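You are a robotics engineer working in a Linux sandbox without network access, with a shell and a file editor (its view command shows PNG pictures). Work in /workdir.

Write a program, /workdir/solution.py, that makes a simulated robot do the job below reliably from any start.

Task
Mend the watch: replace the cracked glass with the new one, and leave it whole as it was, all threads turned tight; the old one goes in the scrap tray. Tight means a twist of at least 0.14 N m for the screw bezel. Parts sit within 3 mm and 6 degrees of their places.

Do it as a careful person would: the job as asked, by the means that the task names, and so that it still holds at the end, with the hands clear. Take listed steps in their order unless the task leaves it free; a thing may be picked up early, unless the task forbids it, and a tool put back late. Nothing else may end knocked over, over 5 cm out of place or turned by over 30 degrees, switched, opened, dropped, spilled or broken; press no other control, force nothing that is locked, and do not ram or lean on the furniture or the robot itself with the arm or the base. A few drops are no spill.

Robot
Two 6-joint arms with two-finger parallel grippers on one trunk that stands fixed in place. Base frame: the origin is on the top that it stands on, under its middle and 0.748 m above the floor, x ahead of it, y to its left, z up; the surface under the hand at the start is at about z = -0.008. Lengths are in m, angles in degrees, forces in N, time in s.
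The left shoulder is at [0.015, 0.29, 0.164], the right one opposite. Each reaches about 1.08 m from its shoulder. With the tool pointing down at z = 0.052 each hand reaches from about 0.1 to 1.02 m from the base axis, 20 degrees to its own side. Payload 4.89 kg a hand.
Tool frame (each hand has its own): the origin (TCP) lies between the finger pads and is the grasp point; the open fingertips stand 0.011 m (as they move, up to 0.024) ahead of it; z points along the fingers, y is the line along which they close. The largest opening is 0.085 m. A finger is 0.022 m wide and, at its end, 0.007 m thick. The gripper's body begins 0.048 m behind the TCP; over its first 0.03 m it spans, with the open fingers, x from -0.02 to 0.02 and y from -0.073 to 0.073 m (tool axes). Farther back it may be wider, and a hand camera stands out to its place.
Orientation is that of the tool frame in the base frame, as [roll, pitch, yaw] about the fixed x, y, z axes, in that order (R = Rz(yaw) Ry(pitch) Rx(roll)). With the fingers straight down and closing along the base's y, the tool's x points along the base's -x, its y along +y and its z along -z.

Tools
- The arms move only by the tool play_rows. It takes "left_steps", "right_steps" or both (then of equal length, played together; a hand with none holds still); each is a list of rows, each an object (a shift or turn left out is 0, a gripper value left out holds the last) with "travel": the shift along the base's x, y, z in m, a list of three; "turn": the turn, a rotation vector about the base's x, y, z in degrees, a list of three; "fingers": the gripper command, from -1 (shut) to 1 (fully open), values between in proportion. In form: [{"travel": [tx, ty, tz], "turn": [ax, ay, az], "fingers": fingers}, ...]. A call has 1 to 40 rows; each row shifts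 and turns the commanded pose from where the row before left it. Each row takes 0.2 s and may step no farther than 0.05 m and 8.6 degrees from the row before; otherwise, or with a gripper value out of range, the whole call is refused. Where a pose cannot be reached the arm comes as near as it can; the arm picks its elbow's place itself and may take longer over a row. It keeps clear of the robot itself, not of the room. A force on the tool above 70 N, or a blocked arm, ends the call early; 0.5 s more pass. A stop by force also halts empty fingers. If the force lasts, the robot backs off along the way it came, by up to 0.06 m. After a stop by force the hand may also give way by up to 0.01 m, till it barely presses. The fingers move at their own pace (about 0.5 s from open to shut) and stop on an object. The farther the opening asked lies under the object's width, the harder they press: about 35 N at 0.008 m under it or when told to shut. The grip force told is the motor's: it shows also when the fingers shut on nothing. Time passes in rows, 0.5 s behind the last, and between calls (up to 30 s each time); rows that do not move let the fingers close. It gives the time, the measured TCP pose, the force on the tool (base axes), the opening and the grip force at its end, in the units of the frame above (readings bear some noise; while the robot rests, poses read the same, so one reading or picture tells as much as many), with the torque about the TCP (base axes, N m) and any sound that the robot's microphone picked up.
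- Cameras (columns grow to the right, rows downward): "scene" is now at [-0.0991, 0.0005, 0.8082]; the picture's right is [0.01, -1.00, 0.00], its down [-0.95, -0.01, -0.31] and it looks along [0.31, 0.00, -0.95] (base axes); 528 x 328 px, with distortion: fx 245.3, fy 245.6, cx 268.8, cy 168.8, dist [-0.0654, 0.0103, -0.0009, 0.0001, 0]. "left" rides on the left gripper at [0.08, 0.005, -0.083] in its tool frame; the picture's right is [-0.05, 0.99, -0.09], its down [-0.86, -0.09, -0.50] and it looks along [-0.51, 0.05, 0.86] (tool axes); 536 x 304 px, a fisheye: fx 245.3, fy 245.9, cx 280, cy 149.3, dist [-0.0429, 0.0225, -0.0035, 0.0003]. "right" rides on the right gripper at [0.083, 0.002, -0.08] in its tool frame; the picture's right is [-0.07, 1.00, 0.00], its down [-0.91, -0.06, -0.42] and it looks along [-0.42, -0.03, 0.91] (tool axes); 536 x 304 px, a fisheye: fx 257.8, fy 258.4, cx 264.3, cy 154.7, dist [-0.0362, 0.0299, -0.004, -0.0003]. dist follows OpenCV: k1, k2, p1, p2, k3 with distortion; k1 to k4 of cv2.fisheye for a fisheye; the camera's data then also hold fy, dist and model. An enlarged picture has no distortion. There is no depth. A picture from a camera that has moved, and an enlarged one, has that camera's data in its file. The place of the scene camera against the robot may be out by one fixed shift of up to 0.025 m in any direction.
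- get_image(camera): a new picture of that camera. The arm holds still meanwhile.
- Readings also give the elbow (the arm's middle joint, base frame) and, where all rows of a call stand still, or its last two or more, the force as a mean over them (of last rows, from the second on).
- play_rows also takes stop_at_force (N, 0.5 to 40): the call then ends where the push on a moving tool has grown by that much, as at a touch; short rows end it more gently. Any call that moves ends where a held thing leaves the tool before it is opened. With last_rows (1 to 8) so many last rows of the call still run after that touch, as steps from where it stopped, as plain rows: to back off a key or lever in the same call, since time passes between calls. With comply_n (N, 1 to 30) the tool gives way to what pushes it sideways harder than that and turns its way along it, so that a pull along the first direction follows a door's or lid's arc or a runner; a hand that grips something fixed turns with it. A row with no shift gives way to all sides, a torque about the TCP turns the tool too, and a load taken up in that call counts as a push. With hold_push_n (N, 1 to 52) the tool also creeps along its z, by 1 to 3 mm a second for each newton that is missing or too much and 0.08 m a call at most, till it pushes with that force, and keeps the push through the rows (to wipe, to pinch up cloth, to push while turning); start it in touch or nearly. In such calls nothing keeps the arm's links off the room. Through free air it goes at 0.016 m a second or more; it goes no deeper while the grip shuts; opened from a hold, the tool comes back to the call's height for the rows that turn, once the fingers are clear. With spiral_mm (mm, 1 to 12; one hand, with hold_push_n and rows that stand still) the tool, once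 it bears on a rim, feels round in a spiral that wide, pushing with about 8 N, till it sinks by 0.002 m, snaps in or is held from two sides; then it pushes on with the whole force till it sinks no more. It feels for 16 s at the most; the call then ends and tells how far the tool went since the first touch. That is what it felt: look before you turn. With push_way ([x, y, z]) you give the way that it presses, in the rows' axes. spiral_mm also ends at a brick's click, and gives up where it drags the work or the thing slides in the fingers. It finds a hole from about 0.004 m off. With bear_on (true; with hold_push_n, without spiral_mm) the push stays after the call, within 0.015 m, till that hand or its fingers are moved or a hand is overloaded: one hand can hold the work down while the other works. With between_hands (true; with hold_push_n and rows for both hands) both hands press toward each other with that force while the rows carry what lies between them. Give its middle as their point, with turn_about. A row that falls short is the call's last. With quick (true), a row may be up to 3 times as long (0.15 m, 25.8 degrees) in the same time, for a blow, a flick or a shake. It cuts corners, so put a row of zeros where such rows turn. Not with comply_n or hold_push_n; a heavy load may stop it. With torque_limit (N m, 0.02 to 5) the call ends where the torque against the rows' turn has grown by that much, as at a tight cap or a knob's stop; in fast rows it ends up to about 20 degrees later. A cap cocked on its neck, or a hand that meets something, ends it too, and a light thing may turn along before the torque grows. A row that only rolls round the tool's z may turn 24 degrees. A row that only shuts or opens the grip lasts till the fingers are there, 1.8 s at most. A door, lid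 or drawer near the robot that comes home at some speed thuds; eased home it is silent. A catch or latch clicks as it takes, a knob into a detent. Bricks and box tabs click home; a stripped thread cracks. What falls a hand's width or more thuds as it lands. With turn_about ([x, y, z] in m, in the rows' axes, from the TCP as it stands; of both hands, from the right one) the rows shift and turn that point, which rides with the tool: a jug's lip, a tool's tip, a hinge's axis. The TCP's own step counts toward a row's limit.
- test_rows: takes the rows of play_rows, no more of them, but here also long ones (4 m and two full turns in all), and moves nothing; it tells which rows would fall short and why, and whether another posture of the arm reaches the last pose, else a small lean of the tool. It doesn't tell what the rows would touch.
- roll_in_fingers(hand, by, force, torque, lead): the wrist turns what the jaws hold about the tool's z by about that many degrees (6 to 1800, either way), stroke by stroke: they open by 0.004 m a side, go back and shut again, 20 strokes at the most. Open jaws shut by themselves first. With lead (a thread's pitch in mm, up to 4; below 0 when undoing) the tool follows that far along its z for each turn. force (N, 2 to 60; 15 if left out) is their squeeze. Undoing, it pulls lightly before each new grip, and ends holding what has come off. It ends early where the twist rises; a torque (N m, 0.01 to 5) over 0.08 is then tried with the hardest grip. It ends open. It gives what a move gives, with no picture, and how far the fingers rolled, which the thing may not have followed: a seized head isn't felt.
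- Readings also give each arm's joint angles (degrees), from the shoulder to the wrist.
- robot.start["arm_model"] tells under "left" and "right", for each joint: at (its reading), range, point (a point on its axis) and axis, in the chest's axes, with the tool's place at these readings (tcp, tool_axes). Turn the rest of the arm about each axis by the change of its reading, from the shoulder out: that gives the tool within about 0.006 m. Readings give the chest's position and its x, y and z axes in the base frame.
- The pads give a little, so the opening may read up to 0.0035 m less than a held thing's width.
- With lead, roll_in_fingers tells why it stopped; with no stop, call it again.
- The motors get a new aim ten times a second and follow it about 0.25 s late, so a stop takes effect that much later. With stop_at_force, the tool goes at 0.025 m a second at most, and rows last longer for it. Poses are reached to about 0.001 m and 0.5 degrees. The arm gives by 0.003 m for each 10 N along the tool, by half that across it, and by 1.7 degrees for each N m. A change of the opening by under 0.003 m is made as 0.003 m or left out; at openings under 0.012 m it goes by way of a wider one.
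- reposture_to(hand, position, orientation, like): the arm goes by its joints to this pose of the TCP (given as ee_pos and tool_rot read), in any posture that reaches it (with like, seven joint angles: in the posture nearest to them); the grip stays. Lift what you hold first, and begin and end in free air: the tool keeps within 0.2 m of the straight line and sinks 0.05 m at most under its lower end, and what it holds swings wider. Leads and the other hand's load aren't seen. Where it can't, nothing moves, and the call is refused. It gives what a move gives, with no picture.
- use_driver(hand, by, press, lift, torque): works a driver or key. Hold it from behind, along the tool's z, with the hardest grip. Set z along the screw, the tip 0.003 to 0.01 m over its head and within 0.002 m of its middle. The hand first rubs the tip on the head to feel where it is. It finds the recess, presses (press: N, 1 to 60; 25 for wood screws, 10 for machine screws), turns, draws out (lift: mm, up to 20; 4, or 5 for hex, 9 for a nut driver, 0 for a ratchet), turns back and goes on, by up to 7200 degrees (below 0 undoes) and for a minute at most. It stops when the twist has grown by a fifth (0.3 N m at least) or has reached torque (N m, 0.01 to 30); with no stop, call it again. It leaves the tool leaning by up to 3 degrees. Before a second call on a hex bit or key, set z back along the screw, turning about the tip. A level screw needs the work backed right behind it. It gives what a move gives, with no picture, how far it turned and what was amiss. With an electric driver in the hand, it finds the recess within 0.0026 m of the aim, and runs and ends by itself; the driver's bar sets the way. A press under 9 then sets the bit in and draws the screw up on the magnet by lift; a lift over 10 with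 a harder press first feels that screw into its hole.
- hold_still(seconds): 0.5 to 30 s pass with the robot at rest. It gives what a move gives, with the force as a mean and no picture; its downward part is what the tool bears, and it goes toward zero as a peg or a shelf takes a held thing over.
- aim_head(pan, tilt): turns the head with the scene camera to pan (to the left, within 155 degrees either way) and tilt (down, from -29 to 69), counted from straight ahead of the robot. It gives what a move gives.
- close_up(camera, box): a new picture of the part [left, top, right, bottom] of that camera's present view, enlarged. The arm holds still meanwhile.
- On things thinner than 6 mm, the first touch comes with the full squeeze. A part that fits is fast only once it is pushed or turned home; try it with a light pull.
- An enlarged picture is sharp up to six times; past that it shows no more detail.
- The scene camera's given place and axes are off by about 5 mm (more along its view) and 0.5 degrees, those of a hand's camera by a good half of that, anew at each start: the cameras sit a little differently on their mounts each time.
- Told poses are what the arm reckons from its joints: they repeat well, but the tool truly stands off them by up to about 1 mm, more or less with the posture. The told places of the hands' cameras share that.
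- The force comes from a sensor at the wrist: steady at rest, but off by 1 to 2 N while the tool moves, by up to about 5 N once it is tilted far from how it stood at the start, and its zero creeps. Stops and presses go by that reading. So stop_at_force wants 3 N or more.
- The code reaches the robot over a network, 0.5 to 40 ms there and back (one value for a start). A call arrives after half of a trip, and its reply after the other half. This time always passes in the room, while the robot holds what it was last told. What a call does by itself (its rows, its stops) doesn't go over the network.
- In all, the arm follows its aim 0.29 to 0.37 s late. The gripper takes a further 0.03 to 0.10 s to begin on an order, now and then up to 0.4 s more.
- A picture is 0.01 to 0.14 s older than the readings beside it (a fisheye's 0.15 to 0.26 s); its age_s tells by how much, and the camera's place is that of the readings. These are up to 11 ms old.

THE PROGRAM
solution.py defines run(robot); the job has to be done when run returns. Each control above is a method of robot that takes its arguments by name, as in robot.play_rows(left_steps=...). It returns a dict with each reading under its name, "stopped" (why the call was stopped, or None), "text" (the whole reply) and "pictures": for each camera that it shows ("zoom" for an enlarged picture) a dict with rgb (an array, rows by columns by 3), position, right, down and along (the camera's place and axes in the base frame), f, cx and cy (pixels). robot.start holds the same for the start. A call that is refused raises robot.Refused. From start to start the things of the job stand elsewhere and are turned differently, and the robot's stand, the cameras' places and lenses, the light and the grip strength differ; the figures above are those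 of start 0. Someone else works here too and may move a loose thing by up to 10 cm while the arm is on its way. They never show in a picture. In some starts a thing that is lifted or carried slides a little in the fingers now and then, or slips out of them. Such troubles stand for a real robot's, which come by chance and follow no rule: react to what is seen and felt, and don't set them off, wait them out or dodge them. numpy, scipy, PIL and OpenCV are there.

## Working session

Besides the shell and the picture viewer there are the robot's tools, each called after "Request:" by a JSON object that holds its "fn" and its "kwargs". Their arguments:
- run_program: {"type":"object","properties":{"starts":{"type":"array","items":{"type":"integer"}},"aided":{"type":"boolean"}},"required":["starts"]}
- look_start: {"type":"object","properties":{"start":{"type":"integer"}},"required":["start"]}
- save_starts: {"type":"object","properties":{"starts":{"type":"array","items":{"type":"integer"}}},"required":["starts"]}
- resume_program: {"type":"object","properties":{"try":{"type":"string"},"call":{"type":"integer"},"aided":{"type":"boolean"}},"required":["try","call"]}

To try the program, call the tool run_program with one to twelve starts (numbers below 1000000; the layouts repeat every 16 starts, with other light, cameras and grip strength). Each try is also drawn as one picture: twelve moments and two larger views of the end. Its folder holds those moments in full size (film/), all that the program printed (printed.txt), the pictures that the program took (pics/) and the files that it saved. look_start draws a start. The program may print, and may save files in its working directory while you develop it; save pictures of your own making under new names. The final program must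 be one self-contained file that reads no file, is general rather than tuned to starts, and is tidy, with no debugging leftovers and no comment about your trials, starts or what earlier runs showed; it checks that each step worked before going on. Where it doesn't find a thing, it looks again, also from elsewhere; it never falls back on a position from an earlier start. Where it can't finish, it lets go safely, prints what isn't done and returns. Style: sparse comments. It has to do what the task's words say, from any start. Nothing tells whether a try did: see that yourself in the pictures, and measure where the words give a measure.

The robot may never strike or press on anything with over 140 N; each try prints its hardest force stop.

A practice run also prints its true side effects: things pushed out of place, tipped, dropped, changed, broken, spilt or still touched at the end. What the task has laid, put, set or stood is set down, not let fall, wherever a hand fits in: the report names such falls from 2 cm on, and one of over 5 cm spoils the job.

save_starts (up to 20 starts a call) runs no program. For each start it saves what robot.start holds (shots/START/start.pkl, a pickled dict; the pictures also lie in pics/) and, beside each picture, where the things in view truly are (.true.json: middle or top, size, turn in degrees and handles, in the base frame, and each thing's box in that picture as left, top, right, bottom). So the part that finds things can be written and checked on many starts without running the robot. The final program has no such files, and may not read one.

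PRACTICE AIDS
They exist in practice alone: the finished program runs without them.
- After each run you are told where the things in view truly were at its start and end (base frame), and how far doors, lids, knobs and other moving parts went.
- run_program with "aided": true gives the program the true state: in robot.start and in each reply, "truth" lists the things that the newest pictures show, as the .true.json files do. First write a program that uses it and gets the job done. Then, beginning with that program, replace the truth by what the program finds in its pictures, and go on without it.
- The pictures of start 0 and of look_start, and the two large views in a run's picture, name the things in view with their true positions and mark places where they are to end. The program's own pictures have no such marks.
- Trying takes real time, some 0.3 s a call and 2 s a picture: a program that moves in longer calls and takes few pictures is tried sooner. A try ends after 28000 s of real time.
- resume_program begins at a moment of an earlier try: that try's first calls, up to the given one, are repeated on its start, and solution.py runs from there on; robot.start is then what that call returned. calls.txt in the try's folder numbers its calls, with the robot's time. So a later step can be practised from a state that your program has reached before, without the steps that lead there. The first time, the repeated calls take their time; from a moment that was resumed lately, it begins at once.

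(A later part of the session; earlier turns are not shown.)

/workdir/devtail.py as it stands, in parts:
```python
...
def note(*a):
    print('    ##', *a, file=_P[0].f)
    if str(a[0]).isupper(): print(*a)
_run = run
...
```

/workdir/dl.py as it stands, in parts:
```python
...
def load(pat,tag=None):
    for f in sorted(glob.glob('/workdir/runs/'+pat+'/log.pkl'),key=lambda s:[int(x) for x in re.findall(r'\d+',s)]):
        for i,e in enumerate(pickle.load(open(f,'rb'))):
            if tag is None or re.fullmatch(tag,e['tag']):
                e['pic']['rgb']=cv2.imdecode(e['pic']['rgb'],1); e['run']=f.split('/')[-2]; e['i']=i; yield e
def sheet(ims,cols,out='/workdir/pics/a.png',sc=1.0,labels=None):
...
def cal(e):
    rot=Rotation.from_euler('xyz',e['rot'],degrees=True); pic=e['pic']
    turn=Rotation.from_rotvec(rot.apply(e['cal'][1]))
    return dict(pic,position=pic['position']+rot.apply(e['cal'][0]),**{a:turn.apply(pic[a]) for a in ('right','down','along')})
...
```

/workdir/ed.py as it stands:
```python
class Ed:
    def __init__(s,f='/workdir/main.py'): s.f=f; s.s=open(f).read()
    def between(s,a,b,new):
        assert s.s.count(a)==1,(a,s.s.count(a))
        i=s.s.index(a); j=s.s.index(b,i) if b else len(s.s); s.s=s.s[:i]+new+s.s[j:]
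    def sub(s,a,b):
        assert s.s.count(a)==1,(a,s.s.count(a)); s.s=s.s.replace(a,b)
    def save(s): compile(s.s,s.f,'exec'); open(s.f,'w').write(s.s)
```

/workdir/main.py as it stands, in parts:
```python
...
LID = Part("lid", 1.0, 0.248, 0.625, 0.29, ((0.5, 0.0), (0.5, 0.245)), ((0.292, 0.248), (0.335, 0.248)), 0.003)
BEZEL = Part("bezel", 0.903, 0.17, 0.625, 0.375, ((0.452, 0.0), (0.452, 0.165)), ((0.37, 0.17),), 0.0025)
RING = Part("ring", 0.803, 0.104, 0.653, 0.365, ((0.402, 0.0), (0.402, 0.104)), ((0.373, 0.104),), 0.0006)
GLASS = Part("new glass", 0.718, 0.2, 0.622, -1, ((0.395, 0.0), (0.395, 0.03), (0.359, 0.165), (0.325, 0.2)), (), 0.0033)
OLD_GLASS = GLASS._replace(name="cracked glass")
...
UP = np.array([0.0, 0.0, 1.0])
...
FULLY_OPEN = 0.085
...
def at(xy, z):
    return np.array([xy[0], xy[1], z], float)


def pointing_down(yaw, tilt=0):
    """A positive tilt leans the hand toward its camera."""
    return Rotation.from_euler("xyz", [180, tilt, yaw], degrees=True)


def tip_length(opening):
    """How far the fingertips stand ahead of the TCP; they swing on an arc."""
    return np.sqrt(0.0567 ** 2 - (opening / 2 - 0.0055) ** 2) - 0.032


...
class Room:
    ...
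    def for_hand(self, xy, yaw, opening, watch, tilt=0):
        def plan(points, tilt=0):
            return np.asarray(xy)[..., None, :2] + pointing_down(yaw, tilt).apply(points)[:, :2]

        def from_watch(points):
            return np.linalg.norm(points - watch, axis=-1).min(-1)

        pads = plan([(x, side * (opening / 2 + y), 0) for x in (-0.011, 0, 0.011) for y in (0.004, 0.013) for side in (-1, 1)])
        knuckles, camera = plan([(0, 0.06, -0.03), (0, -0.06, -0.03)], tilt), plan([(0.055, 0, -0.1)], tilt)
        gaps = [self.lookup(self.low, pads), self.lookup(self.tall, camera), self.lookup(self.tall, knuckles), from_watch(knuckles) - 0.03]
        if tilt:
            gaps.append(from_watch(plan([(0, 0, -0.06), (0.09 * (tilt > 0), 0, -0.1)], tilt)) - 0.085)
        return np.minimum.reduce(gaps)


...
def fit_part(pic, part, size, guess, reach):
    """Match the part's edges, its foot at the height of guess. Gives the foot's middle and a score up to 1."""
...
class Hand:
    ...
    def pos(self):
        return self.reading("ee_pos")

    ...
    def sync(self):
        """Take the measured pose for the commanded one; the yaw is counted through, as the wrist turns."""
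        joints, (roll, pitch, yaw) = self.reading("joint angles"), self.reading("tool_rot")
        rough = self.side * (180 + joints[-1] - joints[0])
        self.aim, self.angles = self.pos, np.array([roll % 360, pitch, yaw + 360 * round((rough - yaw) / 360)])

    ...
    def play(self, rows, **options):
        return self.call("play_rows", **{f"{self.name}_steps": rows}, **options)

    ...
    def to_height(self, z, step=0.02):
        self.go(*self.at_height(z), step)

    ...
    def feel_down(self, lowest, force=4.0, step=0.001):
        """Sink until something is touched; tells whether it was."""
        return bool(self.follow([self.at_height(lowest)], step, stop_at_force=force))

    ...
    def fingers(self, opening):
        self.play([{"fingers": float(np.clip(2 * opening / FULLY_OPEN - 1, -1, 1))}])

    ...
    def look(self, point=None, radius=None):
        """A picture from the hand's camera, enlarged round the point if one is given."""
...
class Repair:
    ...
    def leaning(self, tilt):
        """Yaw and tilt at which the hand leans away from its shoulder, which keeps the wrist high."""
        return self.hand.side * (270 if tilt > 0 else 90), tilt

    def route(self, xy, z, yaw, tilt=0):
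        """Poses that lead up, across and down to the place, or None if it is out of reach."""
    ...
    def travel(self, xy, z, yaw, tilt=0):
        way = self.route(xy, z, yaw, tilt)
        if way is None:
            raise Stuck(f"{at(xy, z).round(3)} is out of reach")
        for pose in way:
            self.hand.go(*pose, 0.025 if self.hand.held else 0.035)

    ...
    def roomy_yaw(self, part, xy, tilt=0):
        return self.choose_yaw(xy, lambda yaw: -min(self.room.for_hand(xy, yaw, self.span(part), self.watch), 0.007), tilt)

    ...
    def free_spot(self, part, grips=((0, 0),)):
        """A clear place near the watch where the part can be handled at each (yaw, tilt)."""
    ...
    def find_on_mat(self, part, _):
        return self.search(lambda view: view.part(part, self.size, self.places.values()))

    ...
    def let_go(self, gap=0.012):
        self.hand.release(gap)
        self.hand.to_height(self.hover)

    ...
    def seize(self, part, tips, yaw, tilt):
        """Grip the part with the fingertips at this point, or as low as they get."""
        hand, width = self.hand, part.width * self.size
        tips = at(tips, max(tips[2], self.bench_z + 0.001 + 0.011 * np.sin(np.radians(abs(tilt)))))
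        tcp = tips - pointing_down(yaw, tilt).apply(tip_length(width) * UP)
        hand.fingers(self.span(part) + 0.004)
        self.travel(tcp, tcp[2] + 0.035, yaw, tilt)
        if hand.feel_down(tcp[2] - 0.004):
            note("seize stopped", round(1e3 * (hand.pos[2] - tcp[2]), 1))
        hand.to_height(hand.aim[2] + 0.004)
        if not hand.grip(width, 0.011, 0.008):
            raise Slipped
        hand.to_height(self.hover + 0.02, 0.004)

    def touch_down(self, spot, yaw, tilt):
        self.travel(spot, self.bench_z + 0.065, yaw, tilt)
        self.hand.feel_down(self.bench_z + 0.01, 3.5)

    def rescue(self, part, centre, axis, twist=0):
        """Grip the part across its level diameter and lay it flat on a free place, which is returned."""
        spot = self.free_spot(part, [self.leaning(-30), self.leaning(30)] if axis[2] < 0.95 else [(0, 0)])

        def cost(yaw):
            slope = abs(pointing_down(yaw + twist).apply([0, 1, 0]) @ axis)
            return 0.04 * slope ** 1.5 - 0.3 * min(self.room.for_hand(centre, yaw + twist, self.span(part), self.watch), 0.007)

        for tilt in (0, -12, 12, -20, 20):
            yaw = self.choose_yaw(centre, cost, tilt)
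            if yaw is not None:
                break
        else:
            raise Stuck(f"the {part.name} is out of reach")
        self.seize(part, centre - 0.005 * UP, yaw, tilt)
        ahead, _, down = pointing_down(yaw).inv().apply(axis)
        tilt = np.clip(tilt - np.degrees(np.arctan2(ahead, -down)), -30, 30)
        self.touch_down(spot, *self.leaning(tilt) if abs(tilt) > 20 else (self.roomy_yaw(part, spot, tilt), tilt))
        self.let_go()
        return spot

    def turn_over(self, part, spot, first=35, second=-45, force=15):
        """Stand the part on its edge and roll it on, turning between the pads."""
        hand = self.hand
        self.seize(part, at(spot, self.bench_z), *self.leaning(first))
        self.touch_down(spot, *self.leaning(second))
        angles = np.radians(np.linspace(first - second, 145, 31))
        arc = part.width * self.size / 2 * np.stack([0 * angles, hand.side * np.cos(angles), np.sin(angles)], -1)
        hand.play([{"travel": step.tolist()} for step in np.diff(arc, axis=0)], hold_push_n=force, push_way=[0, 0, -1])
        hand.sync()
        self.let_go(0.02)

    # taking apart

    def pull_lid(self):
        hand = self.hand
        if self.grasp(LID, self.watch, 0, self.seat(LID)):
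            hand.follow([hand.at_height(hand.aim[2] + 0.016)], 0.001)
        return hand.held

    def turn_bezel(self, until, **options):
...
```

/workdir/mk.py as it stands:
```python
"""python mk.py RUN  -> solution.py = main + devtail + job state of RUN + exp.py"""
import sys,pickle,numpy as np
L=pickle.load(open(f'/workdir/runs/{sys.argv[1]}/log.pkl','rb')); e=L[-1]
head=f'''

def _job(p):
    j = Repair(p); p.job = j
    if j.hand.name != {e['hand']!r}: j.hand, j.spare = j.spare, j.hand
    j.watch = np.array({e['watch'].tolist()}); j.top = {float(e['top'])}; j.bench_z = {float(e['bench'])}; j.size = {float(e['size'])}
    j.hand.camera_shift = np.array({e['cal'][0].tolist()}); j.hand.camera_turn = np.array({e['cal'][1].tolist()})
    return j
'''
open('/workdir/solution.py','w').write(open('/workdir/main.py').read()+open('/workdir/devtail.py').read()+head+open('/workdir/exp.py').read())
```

```bash
cd /workdir && grep -v "^ " runs/042_start5/trace.txt | cut -c1-230 | sed -n '1,34p'
```

```text
3 find_on_mat/search/travel play  t381 l [219.6, 0.3, 279.7] [179.9, -0.3, 0.0] F [0.1, 0.0, -0.8] Tz 0.0 op 45.9 0.0  
4 find_on_mat/search play  t382 l [219.4, 0.3, 279.7] [179.9, -0.3, 0.0] F [0.3, -0.1, -0.8] Tz 0.0 op 20.1 0.0  
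6 find_on_mat/search get_image
9 free_spot/survey/search/travel play  t384 l [219.4, 0.3, 279.7] [179.9, -0.3, 0.0] F [0.0, -0.2, -0.9] Tz 0.0 op 20.1 0.0  
10 free_spot/survey/search play  t385 l [219.4, 0.3, 279.7] [179.9, -0.3, 0.0] F [0.1, -0.2, -0.9] Tz 0.0 op 20.1 0.1  
12 free_spot/survey/search get_image
16 seize play  t388 l [219.4, 0.3, 279.6] [179.9, -0.3, 0.0] F [0.1, -0.3, -0.8] Tz 0.0 op 61.1 0.1  
18 seize/travel play  t390 l [266.2, 49.4, 80.3] [180.0, -0.2, 0.0] F [-0.1, -0.4, -0.1] Tz 0.01 op 61.1 0.1  
19 seize/travel play  t391 l [266.3, 49.6, 53.3] [180.0, -0.2, 0.0] F [0.4, -0.5, 0.1] Tz 0.01 op 61.1 0.0  
20 seize play {'stop_at_force': 4.0} t399 l [266.5, 49.2, 13.9] [179.9, -0.3, 0.0] F [0.8, -0.6, -0.4] Tz 0.01 op 61.1 0.0  
21 seize play  t400 l [266.5, 49.2, 18.1] [179.9, -0.3, 0.0] F [0.0, -0.7, -0.9] Tz 0.01 op 61.1 0.2  
22 seize play  t401 l [266.5, 49.3, 18.2] [179.9, -0.3, 0.0] F [0.5, -1.1, -0.6] Tz 0.0 op 39.1 34.8  
23 seize play  t406 l [266.2, 49.5, 100.2] [179.9, -0.3, 0.0] F [1.4, -1.1, -0.4] Tz -0.02 op 39.1 34.4  
24 roomy_yaw/choose_yaw/<genexpr>/route TEST left hand would fall short: row 2 (row 2: the arm would meet the robot's body; short by 0.057 m and 0.0 degrees; another posture of the arm reaches the last pos
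25 roomy_yaw/choose_yaw/<genexpr>/route TEST left hand would fall short: row 3 (row 3: the arm would meet the robot's body; short by 0.057 m and 0.0 degrees; another posture of the arm reaches the last pos
26 roomy_yaw/choose_yaw/<genexpr>/route TEST left hand would fall short: row 2 (row 2: the arm would meet the robot's body; short by 0.057 m and 0.0 degrees; another posture of the arm reaches the last pos
27 roomy_yaw/choose_yaw/<genexpr>/route TEST left hand would fall short: row 3 (row 3: the arm would meet the robot's body; short by 0.057 m and 0.0 degrees; another posture of the arm reaches the last pos
28 roomy_yaw/choose_yaw/<genexpr>/route TEST left hand would fall short: row 2 (row 2: the arm would meet the robot's body; short by 0.057 m and 0.0 degrees; another posture of the arm reaches the last pos
29 roomy_yaw/choose_yaw/<genexpr>/route TEST left hand would fall short: row 3 (row 3: the arm would meet the robot's body; short by 0.057 m and 0.0 degrees; another posture of the arm reaches the last pos
30 roomy_yaw/choose_yaw/<genexpr>/route TEST left hand would fall short: row 2 (row 2: the arm would meet the robot's body; short by 0.057 m and 0.0 degrees; another posture of the arm reaches the last pos
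31 roomy_yaw/choose_yaw/<genexpr>/route TEST left hand would fall short: row 3 (row 3: the arm would meet the robot's body; short by 0.057 m and 0.0 degrees; another posture of the arm reaches the last pos
32 roomy_yaw/choose_yaw/<genexpr>/route TEST left hand would fall short: row 2 (row 2: the arm would meet the robot's body; short by 0.088 m and 0.0 degrees; another posture of the arm reaches the last pos
33 roomy_yaw/choose_yaw/<genexpr>/route TEST left hand would fall short: row 3 (row 3: the arm would meet the robot's body; short by 0.086 m and 0.0 degrees; another posture of the arm reaches the last pos
34 roomy_yaw/choose_yaw/<genexpr>/route TEST left hand would fall short: row 2 (row 2: the arm would meet the robot's body; short by 0.083 m and 0.0 degrees; another posture of the arm reaches the last pos
35 roomy_yaw/choose_yaw/<genexpr>/route TEST left hand would fall short: row 3 (row 3: the arm would meet the robot's body; short by 0.089 m and 0.0 degrees; another posture of the arm reaches the last pos
36 roomy_yaw/choose_yaw/<genexpr>/route TEST left hand would fall short: row 2 (row 2: the arm would meet the robot's body; short by 0.086 m and 0.0 degrees; another posture of the arm reaches the last pos
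37 roomy_yaw/choose_yaw/<genexpr>/route TEST left hand would fall short: row 3 (row 3: the arm would meet the robot's body; short by 0.083 m and 0.0 degrees; another posture of the arm reaches the last pos
38 roomy_yaw/choose_yaw/<genexpr>/route TEST left hand would fall short: row 2 (row 2: the arm would meet the robot's body; short by 0.056 m and 0.0 degrees; another posture of the arm reaches the last pos
39 roomy_yaw/choose_yaw/<genexpr>/route TEST left hand would fall short: row 3 (row 3: the arm would meet the robot's body; short by 0.056 m and 0.0 degrees; another posture of the arm reaches the last pos
40 roomy_yaw/choose_yaw/<genexpr>/route TEST left hand would fall short: row 3 (row 3: the arm would meet the robot's body; short by 0.056 m and 0.0 degrees; another posture of the arm reaches the last pos
41 roomy_yaw/choose_yaw/<genexpr>/route TEST left hand would fall short: row 4 (row 4: the arm would meet the robot's body; short by 0.056 m and 0.0 degrees; another posture of the arm reaches the last pos
42 roomy_yaw/choose_yaw/<genexpr>/route TEST left hand would fall short: row 2, 3 (row 2: the arm would meet the robot's body; short by 0.008 m and 3.0 degrees; no clear posture reaches the last pose from 
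43 roomy_yaw/choose_yaw/<genexpr>/route TEST left hand would fall short: row 3, 4 (row 3: the arm would meet the robot's body; short by 0.012 m and 0.0 degrees; no clear posture reaches the last pose from 
44 roomy_yaw/choose_yaw/<genexpr>/route TEST left hand would fall short: row 2, 3 (row 2: the arm would meet the robot's body; short by 0.019 m and 9.0 degrees; no clear posture reaches the last pose from 
```

```bash
cd /workdir && cat > exp.py <<'E'
def _experiment(p):
    j = _job(p); h = j.hand
    spot = j.free_spot(GLASS, [j.leaning(35), j.leaning(-45)])
    print(spot)
    j.travel((0.22,0), j.hover, 0)
    for g in ((0,0),(90,0),(270,0),(270,35),(90,-45),(90,-70)):
        print(g)
        for x in (0.24,0.2,0.16,0.12,0.08):
            print(''.join('o' if j.route((x,y), j.bench_z+0.025, *g) else '.' for y in np.arange(0.3,-0.31,-0.04)))
E
python mk.py 035_start5
```

```text
(no output)
```

Request:
{"fn": "resume_program", "kwargs": {"try": "035_start5", "call": 219}}

```text
start 5: the program ran to its end; ended at 404 s after 700 calls; force stops 0; side effects: none; picture: runs/043_start5/film.png
truly, at the start (base frame, m): new glass middle [0.267, 0.049, -0.001], turned 111.0 degrees; watch lid middle [0.163, 0.142, 0.034], turned -84.0 degrees; cracked glass middle [0.163, 0.142, 0.033], turned -84.0 degrees; scrap tray top [0.216, -0.125, -0.002], turned -84.0 degrees; leaflet middle [0.437, 0.209, 0.135], turned -80.0 degrees
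truly, at the end (base frame, m): new glass middle [0.267, 0.049, -0.001], turned 111.0 degrees; sealing ring middle [0.11, 0.016, -0.003], turned -56.0 degrees; screw bezel middle [0.271, 0.136, -0.002], turned -154.0 degrees; watch lid middle [0.198, 0.008, 0.001], turned -83.0 degrees; cracked glass middle [0.217, -0.125, 0.003], turned -50.0 degrees; scrap tray top [0.216, -0.125, -0.002], turned -84.0 degrees; scrap tray middle [0.216, -0.125, 0.002], turned -84.0 degrees; leaflet middle [0.437, 0.209, 0.135], turned -80.0 degrees; white frame middle [0.363, -0.887, 0.015], turned -84.0 degrees; frame rest middle [0.361, -0.887, 0.002], turned -84.0 degrees; lens rest middle [0.471, -0.877, 0.004], turned -84.0 degrees
[0.054 0.216]
(0, 0)
..oooooooooooo..
...ooooooooooo..
...ooooooooooo..
....oooooooooo..
....ooooooooooo.
(90, 0)
..oooooooooooo..
...ooooooooooo..
...ooooooooooo..
....oooooooooo..
....ooo..oooooo.
(270, 0)
..ooooooooooo...
...oooooooooo...
...oooooooooo...
....ooooooooo...
....ooo..ooooo..
(270, 35)
ooooooooooo.....
.ooooooooo......
..oooooooo......
..ooooooooo.....
..oooo...ooo....
(90, -45)
oooooooooo......
.oooooooo.......
..ooooooo.......
..oooooooo......
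..oooo...oo.....
(90, -70)
oooooooo........
.ooooooo........
..oooooo........
..ooooooo.......
..oo....o.......
```

```bash
cd /workdir && cat > exp.py <<'E'
def _experiment(p):
    j = _job(p); h = j.hand
    TN = {'lid':'watch lid','bezel':'screw bezel','ring':'sealing ring'}
    for part, xy, to in ((RING,(0.11,0.016),(0.1,-0.16)), (LID,(0.198,0.008),(0.11,-0.08))):
        j.seize(part, at(xy, j.bench_z + 0.002), 0, 0); j.touch_down(to, 0, 0); j.let_go()
    spot = np.array([0.195, 0.015])
    for part, home in ((GLASS,(0.267,0.049)), (BEZEL,(0.271,0.136)), (LID,(0.11,-0.08))):
        xy = np.array(home)
        for a, b in ((35,-45),(25,-40)):
            j.seize(part, at(xy, j.bench_z + 0.002), 0, 0); j.touch_down(spot, 0, 0); j.let_go()
            try:
                j.turn_over(part, spot, a, b)
            except Slipped:
                print('slipped'); j.let_go(0.02)
            xy = j.find_on_mat(part, 0)
            t = p.truth[TN.get(part.name, part.name)]
            print(part.name, a, b, xy, t['centre'], t['tilt'])
            if xy is None: xy = np.array(t['centre'][:2])
            h.fingers(FULLY_OPEN); j.travel(xy, j.hover, 0); h.look(at(xy, j.bench_z), 0.05); p.log[-1].update(tag='cls', part=part.name)
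        j.seize(part, at(xy, j.bench_z + 0.002), 0, 0); j.touch_down(home, 0, 0); j.let_go()
E
python mk.py 035_start5
```

```text
(no output)
```

Request:
{"fn": "resume_program", "kwargs": {"try": "035_start5", "call": 219, "aided": true}}

```text
start 5: the program ran to its end; ended at 1073 s after 325 calls; force stops 0; side effects: hunter old glass is still touched; picture: runs/044_start5/film.png
truly, at the start (base frame, m): new glass middle [0.267, 0.049, -0.001], turned 111.0 degrees; watch lid middle [0.163, 0.142, 0.034], turned -84.0 degrees; cracked glass middle [0.163, 0.142, 0.033], turned -84.0 degrees; scrap tray top [0.216, -0.125, -0.002], turned -84.0 degrees; leaflet middle [0.437, 0.209, 0.135], turned -80.0 degrees
truly, at the end (base frame, m): new glass middle [0.269, 0.049, -0.001], turned 150.0 degrees; sealing ring middle [0.1, -0.16, -0.003], turned -56.0 degrees; screw bezel middle [0.271, 0.135, -0.002], turned -23.0 degrees; watch lid middle [0.195, -0.005, 0.021], turned -1.0 degrees; cracked glass middle [0.219, -0.12, 0.003], turned -51.0 degrees; scrap tray top [0.216, -0.127, -0.002], turned -84.0 degrees; scrap tray middle [0.216, -0.127, 0.002], turned -84.0 degrees; white frame middle [0.363, -0.887, 0.015], turned -84.0 degrees; leaflet middle [0.437, 0.209, 0.135], turned -80.0 degrees; frame rest middle [0.361, -0.887, 0.002], turned -84.0 degrees; lens rest middle [0.471, -0.877, 0.004], turned -84.0 degrees
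slipped
new glass 35 -45 [0.19557538 0.03143251] [0.195, 0.03, -0.001] 0
new glass 25 -40 [0.18964933 0.04325513] [0.192, 0.042, -0.001] 180
slipped
bezel 35 -45 [0.1953417  0.03151268] [0.196, 0.031, -0.002] 0
bezel 25 -40 [0.19534796 0.00387419] [0.194, 0.003, -0.002] 180
lid 35 -45 [ 0.19596238 -0.00405105] [0.195, -0.003, 0.001] 180
lid 25 -40 [ 0.18810002 -0.09044072] [0.195, -0.005, 0.021] 90
t
    j.seize(part, at(xy, j.bench_z + 0.002), 0, 0); j.touch_down(home, 0, 0); j.let_go()
    ~~~~~~~^^^^^^^^^^^^^^^^^^^^^^^^^^^^^^^^^^^^^^^
  File "solution.py", line 786, in seize
    raise Slipped
<run_path>.Slipped
```

```bash
cd /workdir && grep  "turn_over\|seize stopped" runs/044_start5/trace.txt | grep -v "travel play  .*[0-9]  $\|let_go" | sed 's/turn_over//; s/{.stop_at_force.: /{/; s/Tz [-0-9.]* //; s/{.hold_push.*}/PUSH/' | cut -c1-190
```

```text
46 /seize play  t485 l [194.9, 15.1, 80.8] [-179.9, -0.2, 0.0] F [0.1, 0.0, -0.6] op 61.1 0.0  
51 /seize play {4.0} t504 l [195.3, 1.1, 15.7] [179.8, 35.2, -90.1] F [2.5, -2.7, 3.0] op 61.1 0.0  
52 /seize play  t504 l [195.3, 1.0, 19.2] [179.8, 35.1, -90.1] F [2.4, -2.5, 2.4] op 61.1 0.0  
53 /seize play  t506 l [194.9, 1.9, 19.4] [179.8, 35.2, -90.1] F [1.7, -2.3, 2.5] op 27.9 0.1 STOP ['stopped in row 1 (left hand): the held thing left the tool; the commanded pose is now the
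83 /seize play  t558 l [195.2, 15.2, 81.2] [-179.9, 0.0, 0.0] F [1.0, -0.3, -0.8] op 60.8 0.0  
88 /seize play {4.0} t576 l [194.6, 5.2, 15.5] [-180.0, 25.0, -90.1] F [1.5, -2.3, 2.2] op 60.8 0.1  
89 /seize play  t577 l [194.5, 5.1, 20.1] [-180.0, 25.0, -90.1] F [1.3, -1.9, 2.6] op 60.8 0.0  
90 /seize play  t578 l [194.5, 5.1, 20.2] [179.9, 25.0, -90.1] F [1.0, -1.9, 3.0] op 38.7 34.0  
91 /seize play  t583 l [194.5, 5.4, 100.5] [180.0, 24.9, -90.1] F [1.3, -2.2, 1.4] op 38.7 34.5  
97 /touch_down play {3.5} t599 l [194.8, 15.4, 33.0] [180.0, -40.0, 89.7] F [2.7, -3.2, 3.4] op 38.7 34.6 STOP 
98  play PUSH t606 l [195.7, -11.9, 29.4] [-179.8, -40.2, 90.0] F [3.9, -6.4, 14.6] op 36.3 34.0  
144 /seize play  t691 l [194.9, 15.3, 80.5] [-180.0, -0.1, 0.2] F [-0.3, -0.8, -0.7] op 67.9 0.1  
149 /seize play {4.0} t709 l [195.3, 3.0, 14.5] [-179.8, 35.0, -89.9] F [2.4, -2.4, 2.5] op 67.9 0.1  
150 /seize play  t710 l [195.1, 3.2, 18.6] [-179.8, 34.9, -89.9] F [1.6, -2.2, 2.1] op 67.9 0.0  
151 /seize play  t712 l [195.4, 1.8, 21.1] [-179.6, 34.7, -89.8] F [4.2, -4.8, 10.2] op 45.6 27.1  
152 /seize play  t713 l [194.9, 3.1, 30.3] [-179.8, 34.8, -89.9] F [1.6, -2.4, 2.4] op 36.9 0.1 STOP ['stopped in row 4 (left hand): the held thing left the tool; the commanded pose is now t
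182 /seize play  t765 l [195.4, 14.9, 80.6] [-180.0, 0.4, 0.1] F [-0.8, -0.3, -0.6] op 67.9 0.0  
187 /seize play {4.0} t784 l [195.4, 6.0, 14.9] [-179.9, 25.1, -89.8] F [0.6, -1.2, 1.7] op 67.6 0.1  
188 /seize play  t784 l [195.5, 6.0, 18.4] [-179.9, 25.1, -89.8] F [1.5, -2.3, 1.7] op 67.9 0.1  
189 /seize play  t786 l [195.4, 5.2, 20.2] [-179.6, 25.0, -89.8] F [-0.1, -2.6, 6.0] op 48.0 31.9  
190 /seize play  t790 l [195.4, 5.4, 100.5] [-179.8, 25.1, -89.8] F [1.4, -1.2, 0.7] op 48.0 31.4  
196 /touch_down play {3.5} t806 l [195.4, 15.5, 35.9] [180.0, -40.0, 89.9] F [2.3, -2.9, 3.1] op 48.0 31.4 STOP 
197  play PUSH t813 l [194.7, -15.0, 25.7] [-179.9, -40.2, 89.9] F [1.7, -2.1, 3.0] op 46.5 33.4  
242 /seize play  t899 l [194.9, 15.2, 80.5] [-180.0, 0.0, -0.1] F [0.0, -1.0, -0.8] op 72.8 0.1  
247 /seize play {4.0} t917 l [194.9, 3.7, 13.3] [-179.8, 35.1, -90.2] F [1.4, -2.3, 2.7] op 72.8 0.0  
248 /seize play  t918 l [195.1, 3.7, 17.5] [-179.8, 35.0, -90.2] F [1.6, -2.0, 1.9] op 72.8 0.1  
249 /seize play  t919 l [195.0, 3.7, 17.4] [-179.8, 35.0, -90.2] F [2.0, -2.3, 1.9] op 53.3 30.7  
250 /seize play  t924 l [194.8, 4.0, 100.5] [-179.8, 35.0, -90.2] F [1.4, -2.2, 1.3] op 53.3 31.0  
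256 /touch_down play {3.5} t940 l [194.4, 15.2, 35.3] [-179.4, -44.9, 89.3] F [2.2, -3.3, 2.6] op 53.3 31.0 STOP 
257  play PUSH t947 l [194.9, -12.7, 25.7] [-179.5, -45.2, 89.5] F [1.4, -4.0, 11.1] op 53.3 30.6  
288 /seize play  t996 l [194.9, 14.8, 80.7] [179.7, -0.1, 0.3] F [-0.2, -0.1, -0.3] op 72.5 0.1  
293 /seize play {4.0} t1015 l [195.0, 6.7, 13.6] [179.6, 24.8, -90.5] F [0.8, -1.3, 0.8] op 72.5 0.1  
294 /seize play  t1016 l [194.9, 6.8, 17.8] [179.6, 24.7, -90.5] F [1.2, -0.8, 1.0] op 72.5 0.0  
295 /seize play  t1017 l [194.9, 6.8, 17.8] [179.6, 24.7, -90.5] F [0.8, -0.8, 1.4] op 53.3 31.4  
296 /seize play  t1022 l [194.6, 7.0, 100.5] [179.6, 24.7, -90.5] F [0.6, -1.7, 0.6] op 53.3 31.0  
302 /touch_down play {3.5} t1037 l [195.3, 15.6, 35.4] [-179.9, -40.2, 89.5] F [1.6, -2.3, 3.6] op 53.3 31.3 STOP 
303  play PUSH t1044 l [195.1, -18.1, 32.5] [180.0, -40.9, 89.5] F [2.3, 3.7, 17.3] op 52.7 31.9  
    ## seize stopped -1.6
```

View /workdir/runs/044_start5/film.png

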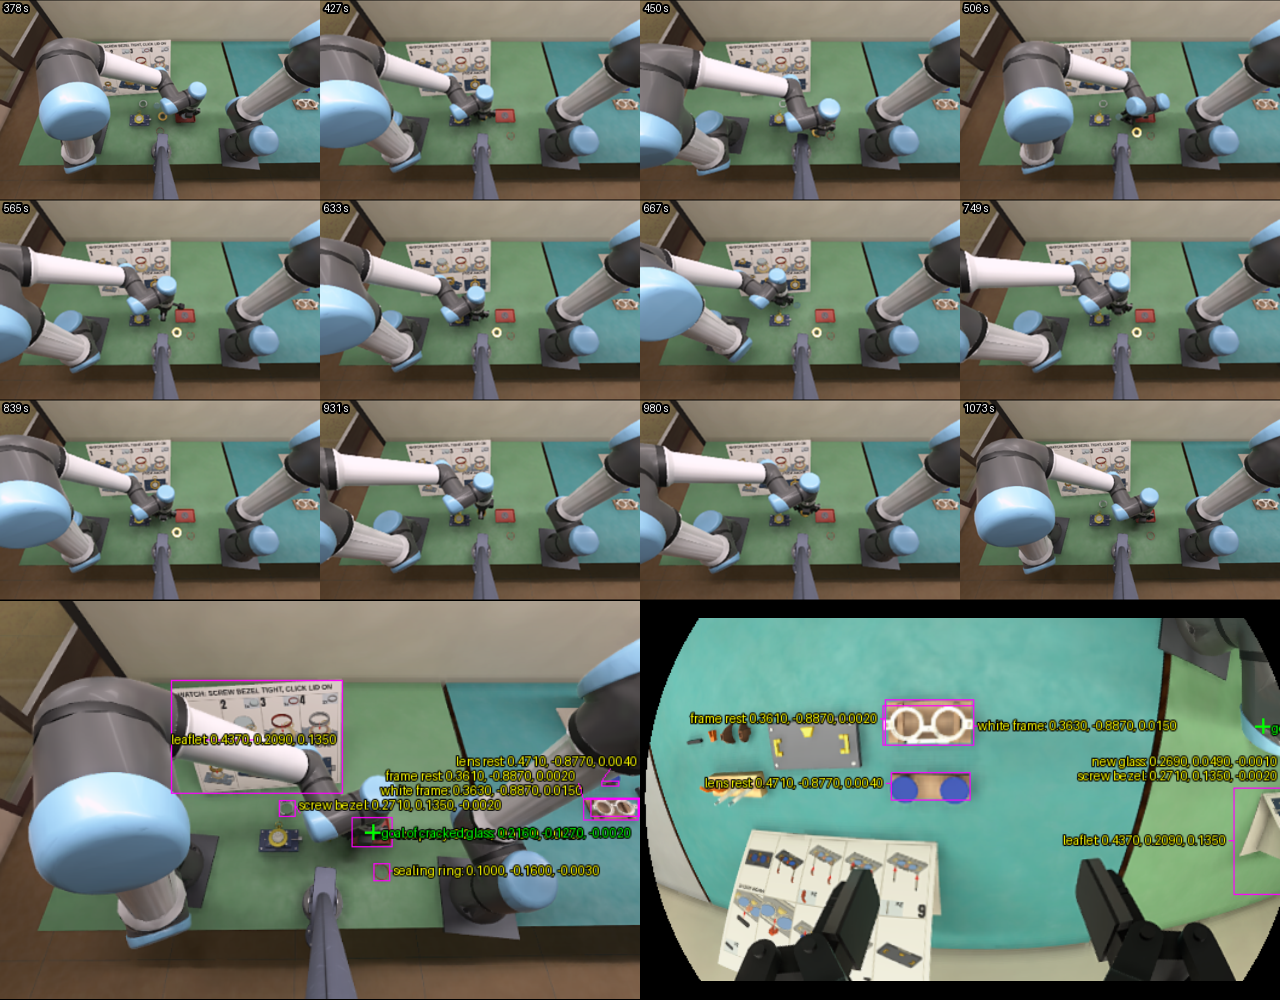

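```bash
cd /workdir && cat > t13.py <<'E'
from dl import *
from main import *
P={p.name:p for p in (LID,BEZEL,RING,GLASS,OLD_GLASS)}
ims=[]
for e in load('044_*','cls'):
    p=P[e['part']]; t=e['truth'][TN[p.name]]; g=at(t['centre'],e['bench'])
    if t['tilt']==90: continue
    f,s=fit_part(cal(e),p,e['size'],g,0.012); o=[]
    for m in np.arange(0.33,0.49,0.01):
        if m>p.outline[0][0]: break
        q=p._replace(outline=tuple((r,p.height-h) for r,h in p.outline),marks=((m,p.height),))
        o.append(int(100*fit_part(cal(e),q,e['size'],g,0.012)[1]))
    print(p.name,t['tilt'],round(float(s),2),o); ims.append(e['pic']['rgb'])
sheet(ims,5,sc=0.5)
E
python t13.py
```

```text
new glass 0 0.71 [40, 42, 48, 46, 50, 51, 49]
new glass 180 0.63 [63, 57, 54, 54, 58, 67, 73]
bezel 0 0.7 [47, 53, 57, 66, 69, 60, 45, 50, 49, 46, 57, 68, 68]
bezel 180 0.48 [45, 51, 55, 51, 48, 41, 48, 51, 48, 49, 51, 55, 55]
lid 180 0.39 [53, 53, 51, 48, 44, 42, 42, 42, 41, 47, 55, 63, 73, 73, 73, 75]
```

View /workdir/pics/a.png

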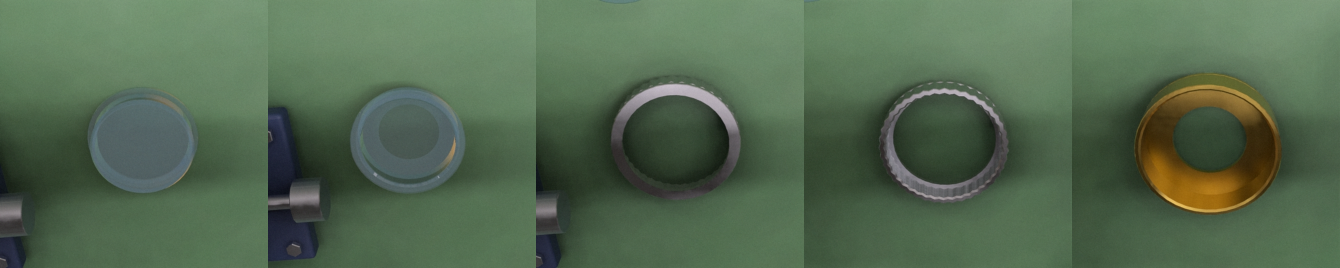

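```bash
cd /workdir && python - <<'E'
from ed import *
e=Ed()
e.sub('''        tips = at(tips, max(tips[2], self.bench_z + 0.001 + 0.011 * np.sin(np.radians(abs(tilt)))))
        tcp = tips - pointing_down(yaw, tilt).apply(tip_length(width) * UP)
''','''        dip = 0.011 * np.sin(np.radians(tilt))
        tips = at(tips - pointing_down(yaw).apply([dip, 0, 0]), max(tips[2], self.bench_z + 0.0012 + abs(dip)))
        tcp = tips - pointing_down(yaw, tilt).apply(tip_length(width) * UP)
''')
e.sub('''        if hand.feel_down(tcp[2] - 0.004):
            note("seize stopped", round(1e3 * (hand.pos[2] - tcp[2]), 1))
        hand.to_height(hand.aim[2] + 0.004)
''','''        if hand.feel_down(tcp[2], step=0.0015):
            note("seize stopped", round(1e3 * (hand.pos[2] - tcp[2]), 1))
            hand.to_height(hand.aim[2] + 0.004)
''')
e.between("    def turn_over(","    # taking apart",'''    def turn_over(self, part, foot, yaw):
        """Stand the part on its edge and roll it on, so that it turns between the pads."""
        hand, first, second = self.hand, 30, -55
        spot = self.free_spot(part, [(0, 0), self.leaning(first), self.leaning(second)])
        self.seize(part, foot, yaw, 0)
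        self.touch_down(spot, 0, 0)
        self.let_go()
        self.seize(part, at(spot, self.bench_z), *self.leaning(first))
        self.touch_down(spot, *self.leaning(second))
        angles = np.radians(np.linspace(first - second, 145, 26))
        arc = part.width * self.size / 2 * np.stack([0 * angles, hand.side * np.cos(angles), np.sin(angles)], -1)
        hand.play([{"travel": step.tolist()} for step in np.diff(arc, axis=0)], hold_push_n=15, push_way=[0, 0, -1])
        hand.sync()
        self.let_go(0.016)

''')
e.sub("[self.leaning(-30), self.leaning(30)] if axis[2] < 0.95 else [(0, 0)]","[(0, 0)] + [self.leaning(-30), self.leaning(30)] * steep")
e.sub('''        spot = self.free_spot(part, [(0, 0)] + [''','''        steep = int(axis[2] < 0.6)
        spot = self.free_spot(part, [(0, 0)] + [''')
e.sub('''        tilt = np.clip(tilt - np.degrees(np.arctan2(ahead, -down)), -30, 30)
        self.touch_down(spot, *self.leaning(tilt) if abs(tilt) > 20 else (self.roomy_yaw(part, spot, tilt), tilt))
''','''        tilt -= np.degrees(np.arctan2(ahead, -down))
        self.touch_down(spot, *self.leaning(30 * np.sign(tilt)) if steep else (0, np.clip(tilt, -15, 15)))
''')
e.sub("[(0, 0)] + [self.leaning(-30), self.leaning(30)] * steep","[(0, 0), self.leaning(-30), self.leaning(30)] if steep else [(0, -15), (0, 15)]")
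e.sub("steep = int(axis[2] < 0.6)","steep = axis[2] < 0.6")
e.sub("        if tilt:\n","        if abs(tilt) > 20:\n")
e.save()
E
cat > exp.py <<'E'
def _experiment(p):
    TN = {'lid':'watch lid','bezel':'screw bezel','ring':'sealing ring'}
    put_on = Repair.put_on
    def wrapped(j, part, finish):
        h = j.hand
        if part != RING:
            print(part.name[:3], end=' ')
            for k in range(5):
                xy = j.find_on_mat(part, 0)
                if xy is None: print('lost', end=' '); j.places[part] = last; break
                last = xy
                yaw = j.roomy_yaw(part, xy)
                if yaw is None: j.places[part] = xy; break
                h.fingers(FULLY_OPEN); j.travel(xy, j.hover, yaw); pic = h.look(at(xy, j.bench_z), 0.05); p.log[-1].update(tag='cls', part=part.name)
                t = p.truth[TN.get(part.name, part.name)]; print(t['tilt'], end=' ')
                if k and t['tilt'] < 10 or k == 4: j.places[part] = xy; break
                try: j.turn_over(part, fit_part(pic, part, j.size, at(xy, j.bench_z), 0.012)[0], yaw)
                except Slipped: print('slip', end=' '); j.let_go(0.02)
                except Stuck as s: print(s); j.places[part] = xy; break
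        put_on(j, part, finish)
    def outer(j, part, finish):
        if part != RING: j.places.pop(part)
        wrapped(j, part, finish)
    Repair.put_on = outer
    _run(p)
E
cat main.py devtail.py exp.py > solution.py
```

```text
(no output)
```

Request:
{"fn": "run_program", "kwargs": {"starts": [1,2,3,6,7,8,9,11,13,14], "aided": true}}

```text
start 1: the program ran to its end; ended at 1236 s after 1015 calls; force stops 0; side effects: none; picture: runs/045_start1/film.png
truly, at the start (base frame, m): new glass middle [0.066, 0.176, 0.004], turned -165.0 degrees; watch lid middle [0.106, 0.076, 0.041], turned -89.0 degrees; cracked glass middle [0.106, 0.076, 0.039], turned -89.0 degrees; scrap tray top [0.12, -0.207, 0.002], turned -96.0 degrees; leaflet middle [0.365, -0.05, 0.129], turned -86.0 degrees
truly, at the end (base frame, m): new glass middle [0.105, 0.076, 0.039], turned 76.0 degrees; screw bezel middle [0.106, 0.076, 0.039], turned -156.0 degrees; watch lid middle [0.191, -0.012, 0.027], turned 1.0 degrees; cracked glass middle [0.123, -0.204, 0.008], turned -89.0 degrees; scrap tray top [0.12, -0.207, 0.002], turned -96.0 degrees; scrap tray middle [0.12, -0.207, 0.007], turned -96.0 degrees; leaflet middle [0.385, -0.083, 0.129], turned -89.0 degrees; lens rest middle [0.333, -0.964, 0.007], turned -89.0 degrees; white frame middle [0.225, -0.967, 0.02], turned -89.0 degrees; frame rest middle [0.223, -0.967, 0.006], turned -89.0 degrees
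new bez 0 118 slip 180 0 lid 0 180 the left hand did not get to [ 0.19  -0.028  0.088] (out of reach)
Stopped: [0.16 0.02 0.26] is out of reach. Not done: click the lid on.

start 2: the program ran to its end; ended at 685 s after 544 calls; force stops 0; side effects: none; picture: runs/045_start2/film.png
truly, at the start (base frame, m): new glass middle [0.11, -0.012, 0.005], turned 168.0 degrees; sealing ring middle [0.164, 0.111, 0.038], turned -88.0 degrees; watch lid middle [0.164, 0.111, 0.04], turned -88.0 degrees; cracked glass middle [0.164, 0.111, 0.039], turned -88.0 degrees; scrap tray top [0.184, -0.187, 0.003], turned -105.0 degrees; leaflet middle [0.432, 0.18, 0.138], turned -105.0 degrees
truly, at the end (base frame, m): new glass middle [0.164, 0.112, 0.039], turned 167.0 degrees; sealing ring middle [0.164, 0.111, 0.038], turned -74.0 degrees; screw bezel middle [0.301, -0.032, 0.004], turned -44.0 degrees; watch lid middle [0.206, -0.024, 0.006], turned -88.0 degrees; cracked glass middle [0.186, -0.183, 0.009], turned -88.0 degrees; scrap tray top [0.184, -0.187, 0.003], turned -105.0 degrees; scrap tray middle [0.184, -0.187, 0.009], turned -105.0 degrees; white frame middle [0.296, -0.929, 0.019], turned -88.0 degrees; lens rest middle [0.404, -0.926, 0.009], turned -88.0 degrees; frame rest middle [0.294, -0.93, 0.006], turned -88.0 degrees; leaflet middle [0.369, 0.339, 0.138], turned -109.0 degrees
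new 0 slip 0 bez 0 slip 0 Stopped: the left hand did not get to [ 0.302 -0.032  0.041] (stopped in row 2 (left hand): the arm was blocked (forearm on something outside); the commanded pose is now the measured one). Not done: screw the bezel tight, click the lid on.

start 3: the program ran to its end; ended at 1408 s after 881 calls; force stops 0; side effects: none; picture: runs/045_start3/film.png
truly, at the start (base frame, m): new glass middle [0.274, -0.037, -0.004], turned 148.0 degrees; watch lid middle [0.165, 0.156, 0.031], turned -88.0 degrees; cracked glass middle [0.165, 0.156, 0.03], turned -88.0 degrees; scrap tray top [0.191, -0.131, -0.006], turned -82.0 degrees; leaflet middle [0.524, 0.114, 0.133], turned -73.0 degrees
truly, at the end (base frame, m): new glass middle [0.165, 0.156, 0.03], turned 147.0 degrees; sealing ring middle [0.165, 0.156, 0.029], turned -20.0 degrees; screw bezel middle [0.165, 0.156, 0.029], turned 29.0 degrees; watch lid middle [0.165, 0.156, 0.031], turned -33.0 degrees; cracked glass middle [0.193, -0.129, -0.001], turned -35.0 degrees; scrap tray top [0.191, -0.131, -0.006], turned -82.0 degrees; scrap tray middle [0.191, -0.131, -0.001], turned -82.0 degrees; leaflet middle [0.524, 0.114, 0.133], turned -73.0 degrees; white frame middle [0.3, -0.885, 0.011], turned -88.0 degrees; lens rest middle [0.408, -0.881, 0.0], turned -88.0 degrees; frame rest middle [0.298, -0.885, -0.002], turned -88.0 degrees
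new 0 180 0 bez 0 134 0 lid 0 180 0 The watch is mended.

start 6: the program ran to its end; ended at 1396 s after 942 calls; force stops 0; side effects: none; picture: runs/045_start6/film.png
truly, at the start (base frame, m): new glass middle [0.165, 0.071, 0.006], turned -9.0 degrees; sealing ring middle [0.094, 0.115, 0.04], turned -97.0 degrees; watch lid middle [0.094, 0.115, 0.042], turned -97.0 degrees; cracked glass middle [0.094, 0.115, 0.041], turned -97.0 degrees; scrap tray top [0.115, -0.11, 0.004], turned 30.0 degrees; leaflet middle [0.38, 0.096, 0.136], turned -108.0 degrees
truly, at the end (base frame, m): new glass middle [0.094, 0.115, 0.041], turned 65.0 degrees; sealing ring middle [0.094, 0.115, 0.04], turned -82.0 degrees; screw bezel middle [0.094, 0.115, 0.04], turned -82.0 degrees; watch lid middle [0.094, 0.115, 0.042], turned -54.0 degrees; cracked glass middle [0.117, -0.107, 0.01], turned -127.0 degrees; scrap tray top [0.115, -0.11, 0.004], turned 30.0 degrees; scrap tray middle [0.115, -0.11, 0.009], turned 30.0 degrees; leaflet middle [0.38, 0.096, 0.136], turned -108.0 degrees; lens rest middle [0.179, -0.946, 0.009], turned -97.0 degrees
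new 0 180 0 bez 0 140 0 lid 0 146 0 The watch is mended.

start 7: the program ran to its end; ended at 350 s after 344 calls; force stops 0; side effects: none; picture: runs/045_start7/film.png
truly, at the start (base frame, m): new glass middle [0.193, -0.049, -0.004], turned 57.0 degrees; sealing ring middle [0.191, 0.141, 0.031], turned -95.0 degrees; watch lid middle [0.191, 0.141, 0.034], turned -95.0 degrees; cracked glass middle [0.191, 0.141, 0.032], turned -95.0 degrees; scrap tray top [0.187, -0.146, -0.006], turned -89.0 degrees; leaflet middle [0.435, 0.088, 0.117], turned -85.0 degrees
truly, at the end (base frame, m): 
SLIPPED lid
Stopped: cannot get the lid to its place. Not done: take off the lid, unscrew the bezel, take off the ring, scrap the cracked glass, fit the new glass, fit the ring, screw the bezel tight, click the lid on.

start 8: the program ran to its end; ended at 1153 s after 1120 calls; force stops 0; side effects: none; picture: runs/045_start8/film.png
truly, at the start (base frame, m): new glass middle [0.137, 0.003, -0.001], turned 32.0 degrees; watch lid middle [0.136, 0.148, 0.038], turned -84.0 degrees; cracked glass middle [0.136, 0.148, 0.037], turned -84.0 degrees; scrap tray top [0.178, -0.148, -0.002], turned -93.0 degrees; leaflet middle [0.416, 0.049, 0.116], turned -69.0 degrees
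truly, at the end (base frame, m): new glass middle [0.17, -0.031, -0.001], turned 63.0 degrees; sealing ring middle [0.07, -0.12, -0.003], turned -68.0 degrees; screw bezel middle [0.27, -0.04, -0.002], turned 25.0 degrees; watch lid middle [0.214, 0.04, 0.001], turned -83.0 degrees; cracked glass middle [0.179, -0.147, 0.004], turned -83.0 degrees; scrap tray top [0.178, -0.148, -0.002], turned -93.0 degrees; scrap tray middle [0.178, -0.148, 0.003], turned -93.0 degrees; leaflet middle [0.416, 0.049, 0.116], turned -69.0 degrees; white frame middle [0.35, -0.879, 0.015], turned -84.0 degrees; frame rest middle [0.348, -0.879, 0.001], turned -84.0 degrees; lens rest middle [0.458, -0.867, 0.003], turned -84.0 degrees
new 0 180 slip 180 slip 180 slip 180 Stopped: cannot get the new glass to its place. Not done: fit the new glass, fit the ring, screw the bezel tight, click the lid on.

start 9: the program ran to its end; ended at 822 s after 551 calls; force stops 0; side effects: none; picture: runs/045_start9/film.png
truly, at the start (base frame, m): new glass middle [0.284, -0.009, -0.004], turned -99.0 degrees; sealing ring middle [0.196, 0.131, 0.031], turned -97.0 degrees; watch lid middle [0.196, 0.131, 0.034], turned -97.0 degrees; cracked glass middle [0.196, 0.131, 0.033], turned -97.0 degrees; scrap tray top [0.17, -0.138, -0.006], turned -92.0 degrees; leaflet middle [0.551, -0.034, 0.134], turned -90.0 degrees
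truly, at the end (base frame, m): 
new 0 137 0 bez 0 the left hand did not get to [ 0.23  -0.031  0.081] (out of reach)
Stopped: [0.16 0.02 0.26] is out of reach. Not done: screw the bezel tight, click the lid on.

start 11: the program ran to its end; ended at 429 s after 268 calls; force stops 0; side effects: none; picture: runs/045_start11/film.png
truly, at the start (base frame, m): new glass middle [0.257, 0.044, 0.004], turned 126.0 degrees; sealing ring middle [0.204, -0.07, 0.036], turned 97.0 degrees; watch lid middle [0.204, -0.07, 0.038], turned 97.0 degrees; cracked glass middle [0.204, -0.07, 0.037], turned 97.0 degrees; scrap tray top [0.163, 0.232, 0.002], turned 91.0 degrees
truly, at the end (base frame, m): new glass middle [0.257, 0.044, 0.004], turned 126.0 degrees; sealing ring middle [0.19, 0.08, 0.001], turned 123.0 degrees; screw bezel middle [0.103, -0.128, 0.002], turned -64.0 degrees; watch lid middle [0.126, 0.032, 0.005], turned 97.0 degrees; cracked glass middle [0.165, 0.228, 0.008], turned 113.0 degrees; scrap tray top [0.163, 0.232, 0.002], turned 91.0 degrees; scrap tray middle [0.163, 0.232, 0.008], turned 91.0 degrees; leaflet middle [-0.171, -0.037, 0.129], turned 95.0 degrees
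Stopped: the right hand did not get to [0.165 0.228 0.084] (out of reach). Not done: scrap the cracked glass, fit the new glass, fit the ring, screw the bezel tight, click the lid on.

start 13: the program ran to its end; ended at 1339 s after 813 calls; force stops 0; side effects: none; picture: runs/045_start13/film.png
truly, at the start (base frame, m): new glass middle [0.048, -0.165, 0.001], turned -107.0 degrees; sealing ring middle [0.159, 0.021, 0.034], turned -95.0 degrees; watch lid middle [0.159, 0.021, 0.036], turned -95.0 degrees; cracked glass middle [0.159, 0.021, 0.035], turned -95.0 degrees; scrap tray top [0.213, -0.192, -0.001], turned -17.0 degrees; leaflet middle [0.469, -0.042, 0.125], turned -102.0 degrees
truly, at the end (base frame, m): new glass middle [0.158, 0.021, 0.035], turned -115.0 degrees; screw bezel middle [0.159, 0.021, 0.034], turned 109.0 degrees; watch lid middle [0.262, 0.008, 0.002], turned 101.0 degrees; cracked glass middle [0.216, -0.187, 0.005], turned -14.0 degrees; scrap tray top [0.213, -0.192, -0.001], turned -17.0 degrees; scrap tray middle [0.213, -0.192, 0.004], turned -17.0 degrees; leaflet middle [0.469, -0.042, 0.125], turned -102.0 degrees; lens rest middle [0.274, -1.037, 0.005], turned -95.0 degrees
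new 0 180 0 bez 0 180 0 lid 0 180 the left hand did not get to [ 0.262 -0.051  0.083] (out of reach)
Stopped: [0.16 0.02 0.26] is out of reach. Not done: click the lid on.

start 14: the program ran to its end; ended at 1693 s after 1182 calls; force stops 0; side effects: none; picture: runs/045_start14/film.png
truly, at the start (base frame, m): new glass middle [0.267, 0.08, -0.003], turned 27.0 degrees; watch lid middle [0.178, 0.11, 0.036], turned -83.0 degrees; cracked glass middle [0.178, 0.11, 0.034], turned -83.0 degrees; scrap tray top [0.226, -0.166, -0.005], turned -95.0 degrees; leaflet middle [0.499, 0.137, 0.129], turned -64.0 degrees; scrap tray middle [0.226, -0.166, 0.0], turned -95.0 degrees
truly, at the end (base frame, m): new glass middle [0.178, 0.11, 0.034], turned 34.0 degrees; screw bezel middle [0.178, 0.11, 0.034], turned 86.0 degrees; watch lid middle [0.311, 0.124, 0.02], turned 0.0 degrees; cracked glass middle [0.228, -0.162, 0.001], turned -20.0 degrees; scrap tray top [0.226, -0.166, -0.005], turned -95.0 degrees; leaflet middle [0.521, 0.146, 0.129], turned -69.0 degrees; scrap tray middle [0.226, -0.166, 0.0], turned -95.0 degrees; white frame middle [0.394, -0.917, 0.011], turned -83.0 degrees; frame rest middle [0.392, -0.917, -0.002], turned -83.0 degrees; lens rest middle [0.502, -0.905, 0.0], turned -83.0 degrees
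new 0 180 0 bez 0 180 0 lid 0 180 90 slip 90 slip 90 SLIPPED lid
Stopped: cannot get the lid to its place. Not done: click the lid on.
```

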